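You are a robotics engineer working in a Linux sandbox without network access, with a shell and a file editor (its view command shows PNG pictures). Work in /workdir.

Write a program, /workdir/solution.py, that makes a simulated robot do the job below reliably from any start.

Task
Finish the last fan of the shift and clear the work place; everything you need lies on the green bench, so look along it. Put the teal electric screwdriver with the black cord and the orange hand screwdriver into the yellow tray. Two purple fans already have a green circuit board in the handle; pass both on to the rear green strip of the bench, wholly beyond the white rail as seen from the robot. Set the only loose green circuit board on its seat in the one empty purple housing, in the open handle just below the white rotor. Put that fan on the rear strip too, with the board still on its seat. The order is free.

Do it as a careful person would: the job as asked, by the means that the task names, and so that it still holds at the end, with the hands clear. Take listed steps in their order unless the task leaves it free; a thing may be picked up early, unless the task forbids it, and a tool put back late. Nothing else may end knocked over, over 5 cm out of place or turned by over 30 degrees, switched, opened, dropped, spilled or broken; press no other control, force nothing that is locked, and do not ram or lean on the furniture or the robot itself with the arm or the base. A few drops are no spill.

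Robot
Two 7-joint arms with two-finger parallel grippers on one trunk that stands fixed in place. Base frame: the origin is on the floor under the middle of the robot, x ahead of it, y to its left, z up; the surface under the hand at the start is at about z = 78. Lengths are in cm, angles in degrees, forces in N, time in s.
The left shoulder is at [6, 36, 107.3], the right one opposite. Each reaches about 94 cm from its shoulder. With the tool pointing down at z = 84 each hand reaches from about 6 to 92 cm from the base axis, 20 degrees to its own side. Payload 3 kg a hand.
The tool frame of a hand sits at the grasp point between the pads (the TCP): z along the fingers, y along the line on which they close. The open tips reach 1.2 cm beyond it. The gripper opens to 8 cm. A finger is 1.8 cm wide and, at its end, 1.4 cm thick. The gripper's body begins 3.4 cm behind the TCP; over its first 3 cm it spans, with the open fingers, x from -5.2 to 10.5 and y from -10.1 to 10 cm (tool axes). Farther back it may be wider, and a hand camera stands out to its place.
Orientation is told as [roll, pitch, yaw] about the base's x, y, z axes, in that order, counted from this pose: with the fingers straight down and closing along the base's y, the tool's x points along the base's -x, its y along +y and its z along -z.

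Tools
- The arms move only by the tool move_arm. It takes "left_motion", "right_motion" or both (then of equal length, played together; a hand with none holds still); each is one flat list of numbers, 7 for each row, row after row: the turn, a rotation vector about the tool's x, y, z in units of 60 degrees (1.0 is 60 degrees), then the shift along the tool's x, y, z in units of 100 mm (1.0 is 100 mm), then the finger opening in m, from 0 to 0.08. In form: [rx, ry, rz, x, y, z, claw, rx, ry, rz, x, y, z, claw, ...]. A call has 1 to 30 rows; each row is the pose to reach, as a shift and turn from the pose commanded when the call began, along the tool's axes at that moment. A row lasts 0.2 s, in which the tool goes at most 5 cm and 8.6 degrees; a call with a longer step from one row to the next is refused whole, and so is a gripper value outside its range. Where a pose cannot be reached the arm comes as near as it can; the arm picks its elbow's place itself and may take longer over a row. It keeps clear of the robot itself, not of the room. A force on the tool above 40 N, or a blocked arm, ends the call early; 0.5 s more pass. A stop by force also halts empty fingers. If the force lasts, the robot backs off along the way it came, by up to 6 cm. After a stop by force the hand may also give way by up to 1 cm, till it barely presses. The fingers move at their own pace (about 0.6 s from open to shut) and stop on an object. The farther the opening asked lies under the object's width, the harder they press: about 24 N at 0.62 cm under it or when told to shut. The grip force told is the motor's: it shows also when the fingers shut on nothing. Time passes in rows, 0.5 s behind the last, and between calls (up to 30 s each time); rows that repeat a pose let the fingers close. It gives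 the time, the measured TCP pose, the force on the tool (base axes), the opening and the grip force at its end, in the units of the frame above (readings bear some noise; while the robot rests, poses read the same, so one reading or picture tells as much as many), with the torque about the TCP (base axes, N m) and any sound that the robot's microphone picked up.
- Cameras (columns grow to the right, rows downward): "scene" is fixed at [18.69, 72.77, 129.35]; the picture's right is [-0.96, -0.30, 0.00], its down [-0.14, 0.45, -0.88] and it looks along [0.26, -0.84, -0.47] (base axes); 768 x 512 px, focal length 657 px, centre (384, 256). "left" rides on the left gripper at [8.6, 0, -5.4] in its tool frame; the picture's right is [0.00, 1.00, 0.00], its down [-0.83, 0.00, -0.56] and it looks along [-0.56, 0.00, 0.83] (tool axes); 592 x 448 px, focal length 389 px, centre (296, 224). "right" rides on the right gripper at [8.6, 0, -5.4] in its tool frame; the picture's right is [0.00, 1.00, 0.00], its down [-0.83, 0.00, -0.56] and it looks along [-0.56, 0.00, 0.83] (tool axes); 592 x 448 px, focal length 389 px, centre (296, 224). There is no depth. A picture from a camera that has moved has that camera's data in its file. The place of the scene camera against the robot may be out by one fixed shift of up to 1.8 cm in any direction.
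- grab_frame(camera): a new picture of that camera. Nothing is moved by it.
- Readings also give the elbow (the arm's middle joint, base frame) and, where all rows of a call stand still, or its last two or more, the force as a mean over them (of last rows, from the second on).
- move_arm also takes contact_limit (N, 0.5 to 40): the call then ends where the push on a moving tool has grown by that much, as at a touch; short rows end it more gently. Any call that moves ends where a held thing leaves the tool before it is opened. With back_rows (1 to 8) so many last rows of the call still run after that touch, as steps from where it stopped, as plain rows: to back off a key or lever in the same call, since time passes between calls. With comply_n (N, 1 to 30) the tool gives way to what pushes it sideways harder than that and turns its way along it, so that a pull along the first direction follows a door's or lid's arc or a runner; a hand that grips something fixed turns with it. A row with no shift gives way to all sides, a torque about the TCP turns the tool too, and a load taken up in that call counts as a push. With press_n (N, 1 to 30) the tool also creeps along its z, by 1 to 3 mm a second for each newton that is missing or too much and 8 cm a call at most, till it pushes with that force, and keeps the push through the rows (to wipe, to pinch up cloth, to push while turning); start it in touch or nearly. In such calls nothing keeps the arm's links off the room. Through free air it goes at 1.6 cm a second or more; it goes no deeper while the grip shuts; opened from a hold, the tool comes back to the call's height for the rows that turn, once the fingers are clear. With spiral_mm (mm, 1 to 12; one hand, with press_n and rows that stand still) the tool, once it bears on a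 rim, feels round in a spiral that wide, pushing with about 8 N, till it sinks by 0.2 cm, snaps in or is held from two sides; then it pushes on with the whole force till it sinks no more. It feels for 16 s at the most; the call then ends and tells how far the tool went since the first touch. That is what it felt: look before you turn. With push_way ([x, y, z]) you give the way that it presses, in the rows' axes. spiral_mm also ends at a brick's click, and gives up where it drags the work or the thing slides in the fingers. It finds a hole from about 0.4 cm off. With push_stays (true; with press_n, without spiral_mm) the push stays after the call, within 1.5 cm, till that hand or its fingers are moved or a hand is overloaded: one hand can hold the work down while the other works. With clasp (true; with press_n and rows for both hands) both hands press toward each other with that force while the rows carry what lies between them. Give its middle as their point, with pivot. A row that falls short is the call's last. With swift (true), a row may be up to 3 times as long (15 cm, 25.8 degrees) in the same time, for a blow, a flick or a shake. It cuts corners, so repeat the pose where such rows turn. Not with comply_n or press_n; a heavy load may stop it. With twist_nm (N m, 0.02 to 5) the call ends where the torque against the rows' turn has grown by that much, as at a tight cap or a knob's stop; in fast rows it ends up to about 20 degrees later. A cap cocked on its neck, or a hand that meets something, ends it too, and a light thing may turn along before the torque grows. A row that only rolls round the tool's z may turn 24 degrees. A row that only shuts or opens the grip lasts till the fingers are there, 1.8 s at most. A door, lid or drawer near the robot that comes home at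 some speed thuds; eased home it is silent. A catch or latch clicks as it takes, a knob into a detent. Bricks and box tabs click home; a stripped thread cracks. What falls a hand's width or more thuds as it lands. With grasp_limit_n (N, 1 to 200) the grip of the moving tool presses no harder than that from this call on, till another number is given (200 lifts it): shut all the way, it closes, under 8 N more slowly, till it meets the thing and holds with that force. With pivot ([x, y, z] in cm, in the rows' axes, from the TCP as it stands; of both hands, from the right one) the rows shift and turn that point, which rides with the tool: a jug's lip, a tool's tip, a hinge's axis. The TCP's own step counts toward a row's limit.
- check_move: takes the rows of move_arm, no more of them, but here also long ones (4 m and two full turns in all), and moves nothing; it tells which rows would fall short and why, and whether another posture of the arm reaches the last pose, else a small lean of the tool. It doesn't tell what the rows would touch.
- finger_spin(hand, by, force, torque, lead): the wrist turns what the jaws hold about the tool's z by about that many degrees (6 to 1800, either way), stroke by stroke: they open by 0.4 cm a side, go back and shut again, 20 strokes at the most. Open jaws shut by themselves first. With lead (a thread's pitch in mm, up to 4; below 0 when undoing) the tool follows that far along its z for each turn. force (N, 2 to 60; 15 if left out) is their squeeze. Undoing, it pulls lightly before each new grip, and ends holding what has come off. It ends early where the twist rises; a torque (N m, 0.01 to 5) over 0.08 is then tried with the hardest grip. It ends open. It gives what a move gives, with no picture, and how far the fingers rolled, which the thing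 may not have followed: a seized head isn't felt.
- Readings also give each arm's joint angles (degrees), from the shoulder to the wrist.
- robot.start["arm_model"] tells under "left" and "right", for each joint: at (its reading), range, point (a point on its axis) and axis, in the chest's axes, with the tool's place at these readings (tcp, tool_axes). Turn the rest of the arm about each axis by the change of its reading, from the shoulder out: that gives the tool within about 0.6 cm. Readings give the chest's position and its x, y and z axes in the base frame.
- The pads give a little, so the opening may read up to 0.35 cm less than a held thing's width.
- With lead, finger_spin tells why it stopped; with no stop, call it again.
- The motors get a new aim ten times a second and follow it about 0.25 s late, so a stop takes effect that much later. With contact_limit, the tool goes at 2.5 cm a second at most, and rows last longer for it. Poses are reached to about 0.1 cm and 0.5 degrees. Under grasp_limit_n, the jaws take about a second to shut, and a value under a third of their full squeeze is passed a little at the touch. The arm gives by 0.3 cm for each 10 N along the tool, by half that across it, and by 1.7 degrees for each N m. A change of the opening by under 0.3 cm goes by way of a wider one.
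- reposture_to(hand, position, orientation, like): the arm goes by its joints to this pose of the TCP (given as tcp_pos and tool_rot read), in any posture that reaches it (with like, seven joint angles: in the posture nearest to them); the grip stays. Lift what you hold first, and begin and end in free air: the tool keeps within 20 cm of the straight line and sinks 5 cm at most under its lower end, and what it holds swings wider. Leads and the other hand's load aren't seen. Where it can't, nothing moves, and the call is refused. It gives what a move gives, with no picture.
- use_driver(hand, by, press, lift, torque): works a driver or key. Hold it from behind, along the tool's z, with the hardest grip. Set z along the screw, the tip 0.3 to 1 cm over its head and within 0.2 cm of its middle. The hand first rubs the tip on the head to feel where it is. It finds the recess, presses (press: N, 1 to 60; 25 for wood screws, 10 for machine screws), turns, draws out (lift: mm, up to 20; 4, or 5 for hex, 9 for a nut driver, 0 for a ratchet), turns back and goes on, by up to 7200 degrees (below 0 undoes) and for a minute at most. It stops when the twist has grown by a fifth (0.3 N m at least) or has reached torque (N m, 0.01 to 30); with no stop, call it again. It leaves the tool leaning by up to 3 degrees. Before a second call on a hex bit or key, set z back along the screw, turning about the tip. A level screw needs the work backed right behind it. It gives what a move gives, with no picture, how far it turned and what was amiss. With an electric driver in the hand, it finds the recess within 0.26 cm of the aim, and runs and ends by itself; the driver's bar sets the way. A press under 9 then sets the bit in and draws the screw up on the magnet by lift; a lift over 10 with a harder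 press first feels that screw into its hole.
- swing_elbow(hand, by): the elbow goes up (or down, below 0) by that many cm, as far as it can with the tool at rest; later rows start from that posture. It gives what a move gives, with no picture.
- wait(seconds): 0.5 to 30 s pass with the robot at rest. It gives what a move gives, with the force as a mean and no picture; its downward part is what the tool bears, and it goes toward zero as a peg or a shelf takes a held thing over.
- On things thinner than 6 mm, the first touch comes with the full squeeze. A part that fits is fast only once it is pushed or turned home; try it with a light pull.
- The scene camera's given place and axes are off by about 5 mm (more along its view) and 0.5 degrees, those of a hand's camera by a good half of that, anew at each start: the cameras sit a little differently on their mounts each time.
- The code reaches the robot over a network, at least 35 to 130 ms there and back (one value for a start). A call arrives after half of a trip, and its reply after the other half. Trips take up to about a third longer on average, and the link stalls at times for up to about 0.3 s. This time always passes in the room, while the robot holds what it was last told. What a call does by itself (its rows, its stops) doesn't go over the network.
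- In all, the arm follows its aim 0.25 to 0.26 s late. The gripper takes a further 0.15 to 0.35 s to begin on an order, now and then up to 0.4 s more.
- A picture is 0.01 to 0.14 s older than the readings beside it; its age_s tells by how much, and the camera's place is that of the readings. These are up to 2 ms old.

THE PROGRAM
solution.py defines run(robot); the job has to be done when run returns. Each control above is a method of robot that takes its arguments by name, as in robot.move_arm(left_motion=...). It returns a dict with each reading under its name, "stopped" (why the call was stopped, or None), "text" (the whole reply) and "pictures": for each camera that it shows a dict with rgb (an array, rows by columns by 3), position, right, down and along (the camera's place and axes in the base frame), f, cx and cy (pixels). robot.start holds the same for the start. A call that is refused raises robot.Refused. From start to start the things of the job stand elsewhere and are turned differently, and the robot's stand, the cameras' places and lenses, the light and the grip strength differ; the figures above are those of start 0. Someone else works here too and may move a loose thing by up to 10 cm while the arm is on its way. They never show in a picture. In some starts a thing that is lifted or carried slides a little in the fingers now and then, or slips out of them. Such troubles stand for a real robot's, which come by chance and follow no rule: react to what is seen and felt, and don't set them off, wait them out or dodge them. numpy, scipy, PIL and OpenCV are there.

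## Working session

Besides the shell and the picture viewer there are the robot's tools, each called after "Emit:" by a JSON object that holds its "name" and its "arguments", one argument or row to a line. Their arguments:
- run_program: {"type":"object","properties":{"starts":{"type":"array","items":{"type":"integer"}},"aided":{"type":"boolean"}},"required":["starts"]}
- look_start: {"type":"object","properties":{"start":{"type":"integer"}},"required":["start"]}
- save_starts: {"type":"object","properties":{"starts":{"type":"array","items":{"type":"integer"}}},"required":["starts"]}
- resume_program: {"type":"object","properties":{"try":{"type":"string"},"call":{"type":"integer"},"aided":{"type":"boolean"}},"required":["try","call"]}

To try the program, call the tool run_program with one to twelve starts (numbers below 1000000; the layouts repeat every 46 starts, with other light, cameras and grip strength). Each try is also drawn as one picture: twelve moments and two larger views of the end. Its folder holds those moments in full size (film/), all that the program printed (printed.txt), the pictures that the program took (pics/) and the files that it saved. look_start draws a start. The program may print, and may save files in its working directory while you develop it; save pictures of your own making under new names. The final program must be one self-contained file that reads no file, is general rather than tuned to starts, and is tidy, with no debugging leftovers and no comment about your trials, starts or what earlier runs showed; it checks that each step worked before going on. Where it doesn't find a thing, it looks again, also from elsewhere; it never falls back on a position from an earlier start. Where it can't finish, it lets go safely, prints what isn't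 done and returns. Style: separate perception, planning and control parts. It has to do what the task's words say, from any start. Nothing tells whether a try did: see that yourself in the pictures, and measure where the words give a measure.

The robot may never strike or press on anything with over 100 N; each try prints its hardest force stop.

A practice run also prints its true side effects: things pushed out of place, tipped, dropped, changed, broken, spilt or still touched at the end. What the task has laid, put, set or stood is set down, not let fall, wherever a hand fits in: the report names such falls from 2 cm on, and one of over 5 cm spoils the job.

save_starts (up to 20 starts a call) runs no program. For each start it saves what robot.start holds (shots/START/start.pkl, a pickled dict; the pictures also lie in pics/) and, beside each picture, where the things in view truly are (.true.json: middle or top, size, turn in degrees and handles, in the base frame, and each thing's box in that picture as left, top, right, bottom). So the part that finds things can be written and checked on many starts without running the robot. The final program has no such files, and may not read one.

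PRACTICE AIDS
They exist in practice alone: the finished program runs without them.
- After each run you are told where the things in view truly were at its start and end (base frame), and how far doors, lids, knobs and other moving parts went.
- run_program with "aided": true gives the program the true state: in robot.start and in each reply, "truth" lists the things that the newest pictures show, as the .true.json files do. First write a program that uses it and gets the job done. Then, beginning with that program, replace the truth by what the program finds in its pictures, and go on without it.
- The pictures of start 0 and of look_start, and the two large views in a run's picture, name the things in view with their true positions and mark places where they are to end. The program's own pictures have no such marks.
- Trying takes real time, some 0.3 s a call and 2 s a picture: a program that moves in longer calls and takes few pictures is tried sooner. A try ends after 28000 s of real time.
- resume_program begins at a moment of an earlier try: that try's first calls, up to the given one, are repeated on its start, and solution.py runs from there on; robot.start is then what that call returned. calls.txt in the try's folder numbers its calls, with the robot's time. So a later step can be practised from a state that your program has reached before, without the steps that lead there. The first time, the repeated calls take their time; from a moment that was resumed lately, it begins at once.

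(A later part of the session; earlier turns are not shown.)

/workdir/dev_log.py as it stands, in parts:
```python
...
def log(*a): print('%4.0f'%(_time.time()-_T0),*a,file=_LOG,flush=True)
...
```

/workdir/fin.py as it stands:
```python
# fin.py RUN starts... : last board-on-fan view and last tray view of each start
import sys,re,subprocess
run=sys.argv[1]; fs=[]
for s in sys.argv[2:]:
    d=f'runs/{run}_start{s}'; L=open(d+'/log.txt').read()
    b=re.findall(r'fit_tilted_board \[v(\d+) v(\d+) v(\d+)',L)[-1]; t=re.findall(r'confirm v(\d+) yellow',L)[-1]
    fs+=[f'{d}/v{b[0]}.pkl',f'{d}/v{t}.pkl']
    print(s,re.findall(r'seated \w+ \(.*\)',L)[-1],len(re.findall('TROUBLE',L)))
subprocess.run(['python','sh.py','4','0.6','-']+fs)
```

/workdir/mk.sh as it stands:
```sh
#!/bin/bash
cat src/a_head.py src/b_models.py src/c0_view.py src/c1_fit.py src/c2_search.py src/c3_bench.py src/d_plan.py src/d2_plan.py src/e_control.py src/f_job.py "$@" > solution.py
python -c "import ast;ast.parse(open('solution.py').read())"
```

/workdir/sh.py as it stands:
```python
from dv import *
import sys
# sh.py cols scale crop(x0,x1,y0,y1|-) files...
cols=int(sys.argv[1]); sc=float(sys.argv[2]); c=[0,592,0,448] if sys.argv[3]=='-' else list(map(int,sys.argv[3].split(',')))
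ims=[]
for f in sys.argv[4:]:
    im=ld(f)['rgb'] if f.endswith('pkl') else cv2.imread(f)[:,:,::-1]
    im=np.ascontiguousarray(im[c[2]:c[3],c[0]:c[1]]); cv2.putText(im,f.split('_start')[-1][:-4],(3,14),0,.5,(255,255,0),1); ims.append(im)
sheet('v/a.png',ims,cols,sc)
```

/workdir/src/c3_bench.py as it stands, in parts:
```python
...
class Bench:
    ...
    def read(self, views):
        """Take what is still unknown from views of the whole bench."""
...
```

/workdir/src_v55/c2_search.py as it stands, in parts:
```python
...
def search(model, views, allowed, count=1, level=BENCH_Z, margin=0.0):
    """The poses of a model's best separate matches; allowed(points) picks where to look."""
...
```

View /workdir/runs/056_start77/film.png

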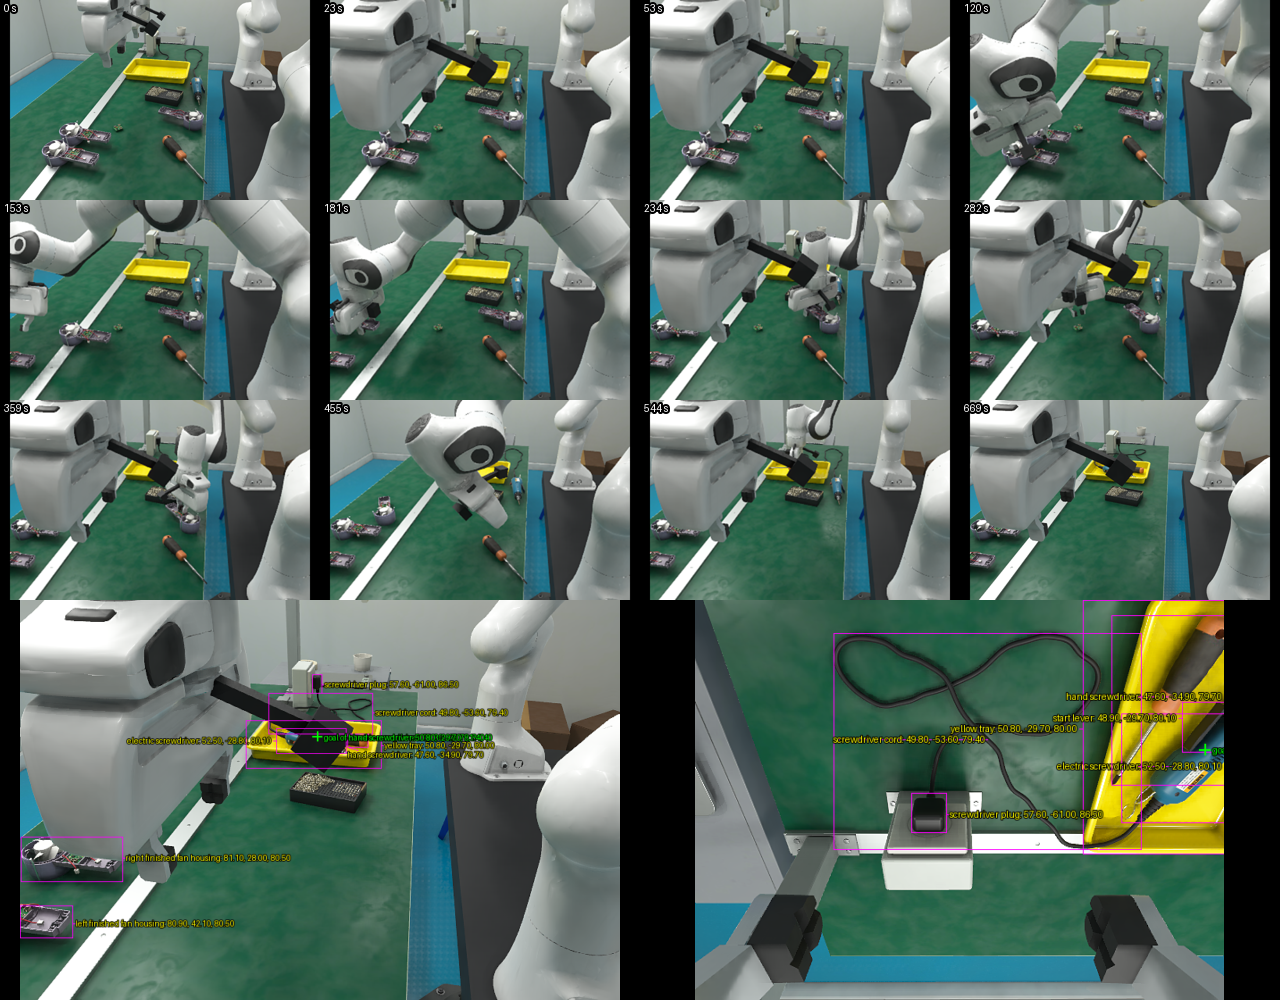

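```bash
cd /workdir; awk '/last fan/{f=1} f' runs/056_start133/log.txt | head -22 | cut -c1-170; awk '/last fan/{f=1} f' runs/056_start242/log.txt | head -14 | cut -c1-170; python fin.py 056 133 242 126 125 87 79; python - <<'E'
import re,subprocess
fs=[]
for s in (133,242,126,125,87,79):
    d=f'runs/056_start{s}'; L=open(d+'/log.txt').read()
    b=re.findall(r'fit_tilted_board \[v(\d+) v(\d+) v(\d+)',L)[-1]; t=re.findall(r'confirm v(\d+) yellow',L)[-1]
    fs+=[f'{d}/v{b[0]}.pkl']
    if s in (133,242): fs+=[d+'/v%s.pkl'%re.search(r'last fan[^\n]*\n[^\n]*confirm v(\d+)',L).group(1)]
    if s==126: fs+=[f'{d}/v{t}.pkl']
subprocess.run(['python','sh.py','3','0.9','-']+fs)
E
```

```text
 604 > pursue  last fan onto the rear strip 
 610    confirm v43 fan fit0.96(55.62 2.32 78.00|53.3 0.0 0.0) moved 0.0
 612 > bring  fan(55.62 2.32 78.00|53.3 0.0 0.0) right g(0.00 -4.60 3.00|-90.0 -0.0 0.0) -> (79.09 -8.06 78.00|29.7 -0.0 0.0)
 627    still v44 0.89 (0.01 -0.00 0.00|0.1 -0.0 0.0)
 663  ! bring Trouble the fingers met 4.9 cm instead of 4.2 cm
 663    TROUBLE Trouble the fingers met 4.9 cm instead of 4.2 cm (59.32 -0.43 80.99|-36.8 0.0 0.1) [13, 40, 22, 105, -22, 39, 84]
 663    release at (59.32 -0.43 80.99|-36.8 0.0 0.1) w 4.91 F 1.3
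 681    confirm v45 fan fit0.94(55.45 2.15 78.00|52.0 0.0 0.0) moved 0.2
 683 > bring  fan(55.45 2.15 78.00|52.0 0.0 0.0) right g(0.00 -4.60 3.00|90.0 -0.0 0.0) -> (79.09 -8.06 78.00|29.7 -0.0 0.0)
 694    still v46 0.95 (0.00 0.02 0.00|0.1 -0.0 0.0)
 735  ! bring Trouble the fingers met 4.9 cm instead of 4.2 cm
 735    TROUBLE Trouble the fingers met 4.9 cm instead of 4.2 cm (59.16 -0.68 80.96|141.9 0.1 0.0) [-11, 53, 50, 103, -53, 51, -78]
 735    release at (59.16 -0.68 80.96|141.9 0.1 0.0) w 4.89 F 1.2
 751    confirm v47 fan fit0.95(55.30 1.97 78.00|51.0 0.0 0.0) moved 0.2
 766 > bring  fan(55.30 1.97 78.00|51.0 0.0 0.0) left g(0.00 -4.60 3.00|-90.0 -0.0 0.0) -> (78.82 3.94 78.00|-30.3 -0.0 0.0)
 787    still v48 0.94 (0.01 -0.02 0.00|-0.0 -0.0 0.0)
 803    carry n 22 z 83.2..83.2 mid [68.0, -0.0, 83.0] w 4.21
 845    release at (76.48 -0.02 81.06|-120.2 0.0 -0.2) w 4.21 F 1.0
 866    confirm v49 fan fit0.95(79.01 3.97 78.00|-29.6 0.0 0.0) moved 0.2
 866 > pursue  hand screwdriver into the tray 
 879    confirm v50 yellow tray fit0.59(51.13 -43.01 78.00|175.9 0.0 0.0) moved 0.4
 886    confirm v51 hand screwdriver fit0.92(36.93 17.99 78.00|-122.9 0.0 0.0) moved 0.1
 744 > pursue  last fan onto the rear strip 
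 748    confirm v46 fan fit0.97(29.46 4.96 78.00|-67.0 0.0 0.0) moved 0.0
 750 > bring  fan(29.46 4.96 78.00|-67.0 0.0 0.0) left g(0.00 -4.60 3.00|90.0 -0.0 0.0) -> (76.11 3.95 78.00|-60.2 -0.0 0.0)
 764    still v47 0.92 (-0.01 0.08 0.00|0.0 -0.0 0.0)
 797  ! bring Trouble the fingers met 4.8 cm instead of 4.2 cm
 797    TROUBLE Trouble the fingers met 4.8 cm instead of 4.2 cm (25.24 3.14 81.02|22.8 0.2 -0.4) [33, 9, 23, 159, -15, 13, 93]
 797    release at (25.24 3.14 81.02|22.8 0.2 -0.4) w 4.85 F 0.6
 814    confirm v48 fan fit0.96(29.47 5.21 78.00|-68.2 0.0 0.0) moved 0.2
 816 > bring  fan(29.47 5.21 78.00|-68.2 0.0 0.0) right g(0.00 -4.60 3.00|90.0 -0.0 0.0) -> (76.12 5.95 78.00|-60.2 -0.0 0.0)
 831    still v49 0.95 (-0.04 0.06 0.00|0.1 -0.0 0.0)
 867    carry n 26 z 83.2..83.2 mid [50.0, 4.0, 83.0] w 4.56
 963    release at (72.03 3.64 81.00|29.8 -0.3 0.2) w 4.55 F 1.1
 981    confirm v50 fan fit0.97(76.03 6.12 78.00|-59.4 0.0 0.0) moved 0.2
 981 > pursue  hand screwdriver into the tray 
133 seated True (-0.04 0.04 0.03|0.2 0.7 0.3) 2
242 seated True (-0.02 0.04 0.03|0.2 0.5 0.3) 1
126 seated True (-0.02 0.04 0.02|0.2 0.3 0.3) 1
125 seated True (-0.05 0.03 0.01|0.4 -0.0 -0.5) 4
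87 seated True (-0.05 -0.01 0.04|0.2 0.9 0.3) 0
79 seated True (-0.08 0.07 0.03|0.2 0.3 -0.4) 0
```

View /workdir/v/a.png

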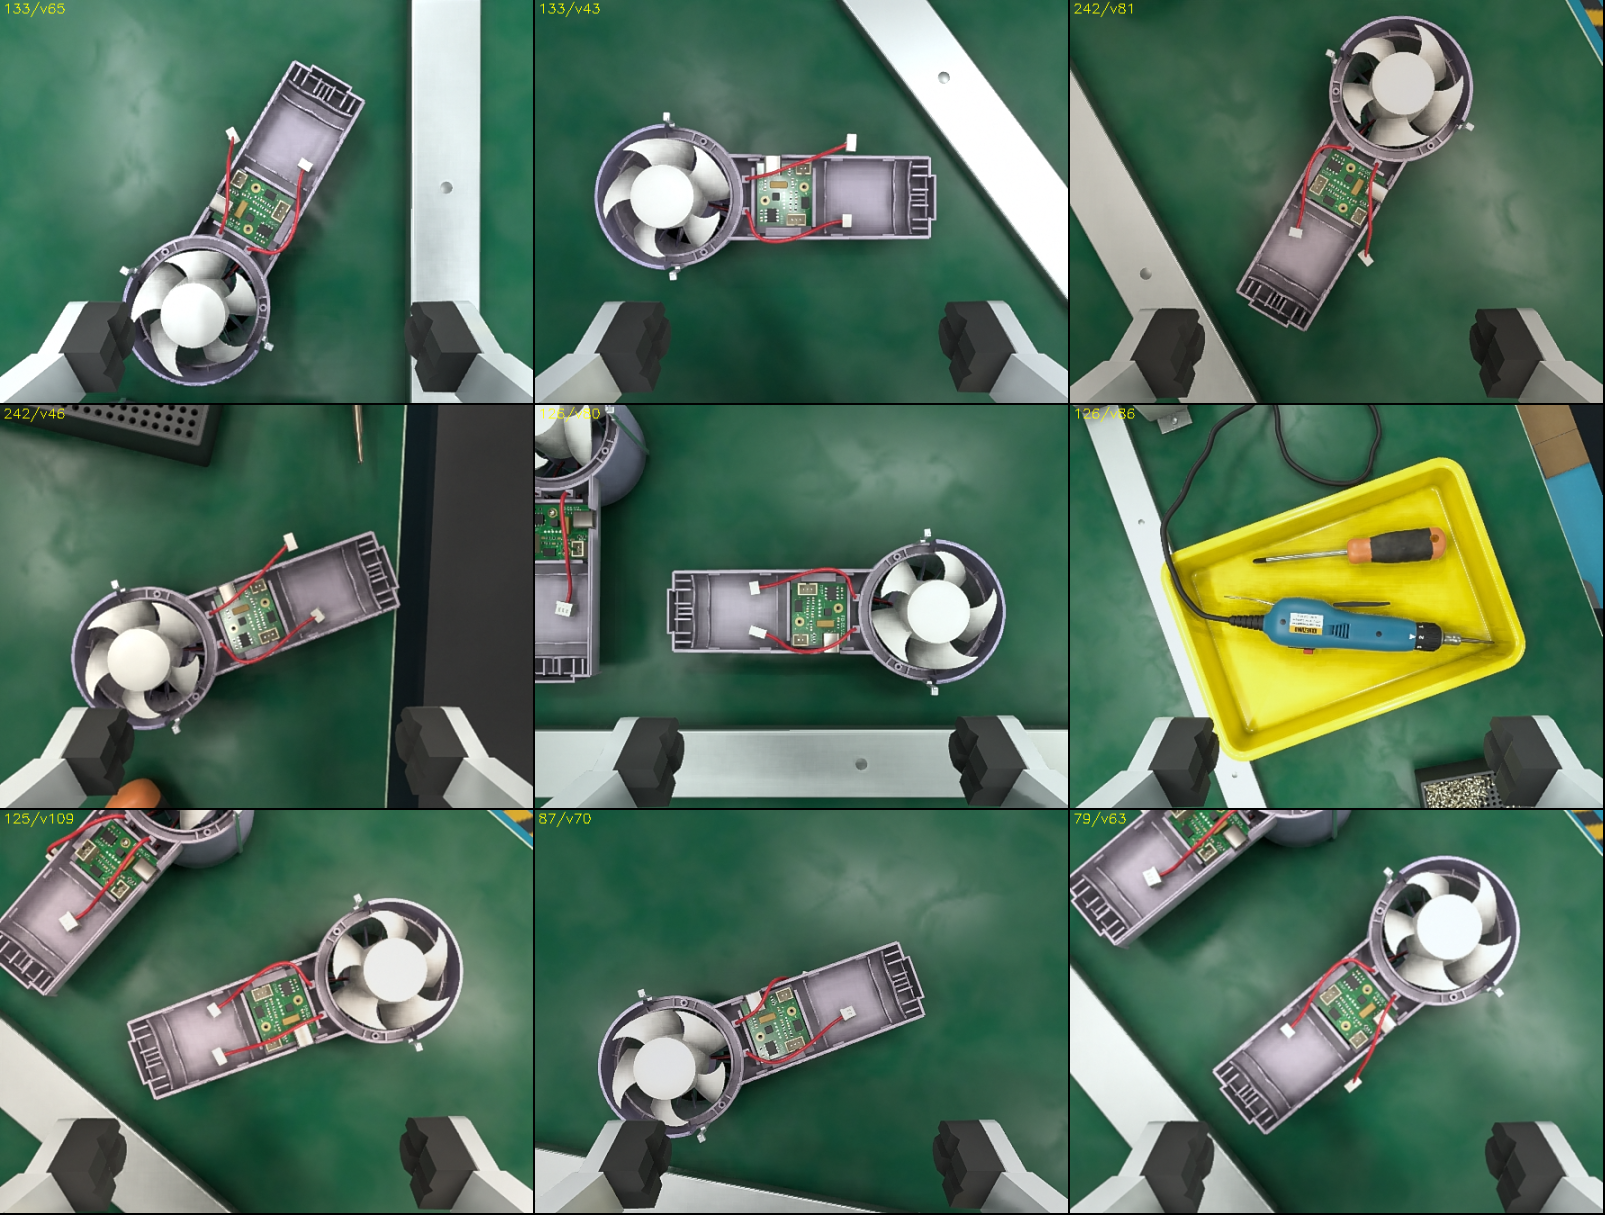

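```bash
cd /workdir; ./mk.sh; cp -r src src_v57; cp solution.py solution_v57.txt; wc -l solution.py; python -m pyflakes solution.py 2>&1 | head; python - <<'E'
import re,ast
s=open('solution.py').read(); t=ast.parse(s)
names=[n.name for n in ast.walk(t) if isinstance(n,(ast.FunctionDef,ast.ClassDef))]+[x.id for n in t.body if isinstance(n,ast.Assign) for y in n.targets for x in ast.walk(y) if isinstance(x,ast.Name)]
print('unused',[n for n in names if len(re.findall(r'\b'+n+r'\b',s))<2 and not n.startswith('__')])
print('maxlen',max(map(len,s.splitlines())))
E
grep -n "open(\|pickle\|truth\|log(" solution.py | head; ls runs | sed 's/.*start//' | sort -n | uniq | awk '$1>=259' | tr '\n' ' '
```

```text
1929 solution.py
python3.13: No module named pyflakes
unused []
maxlen 143
```

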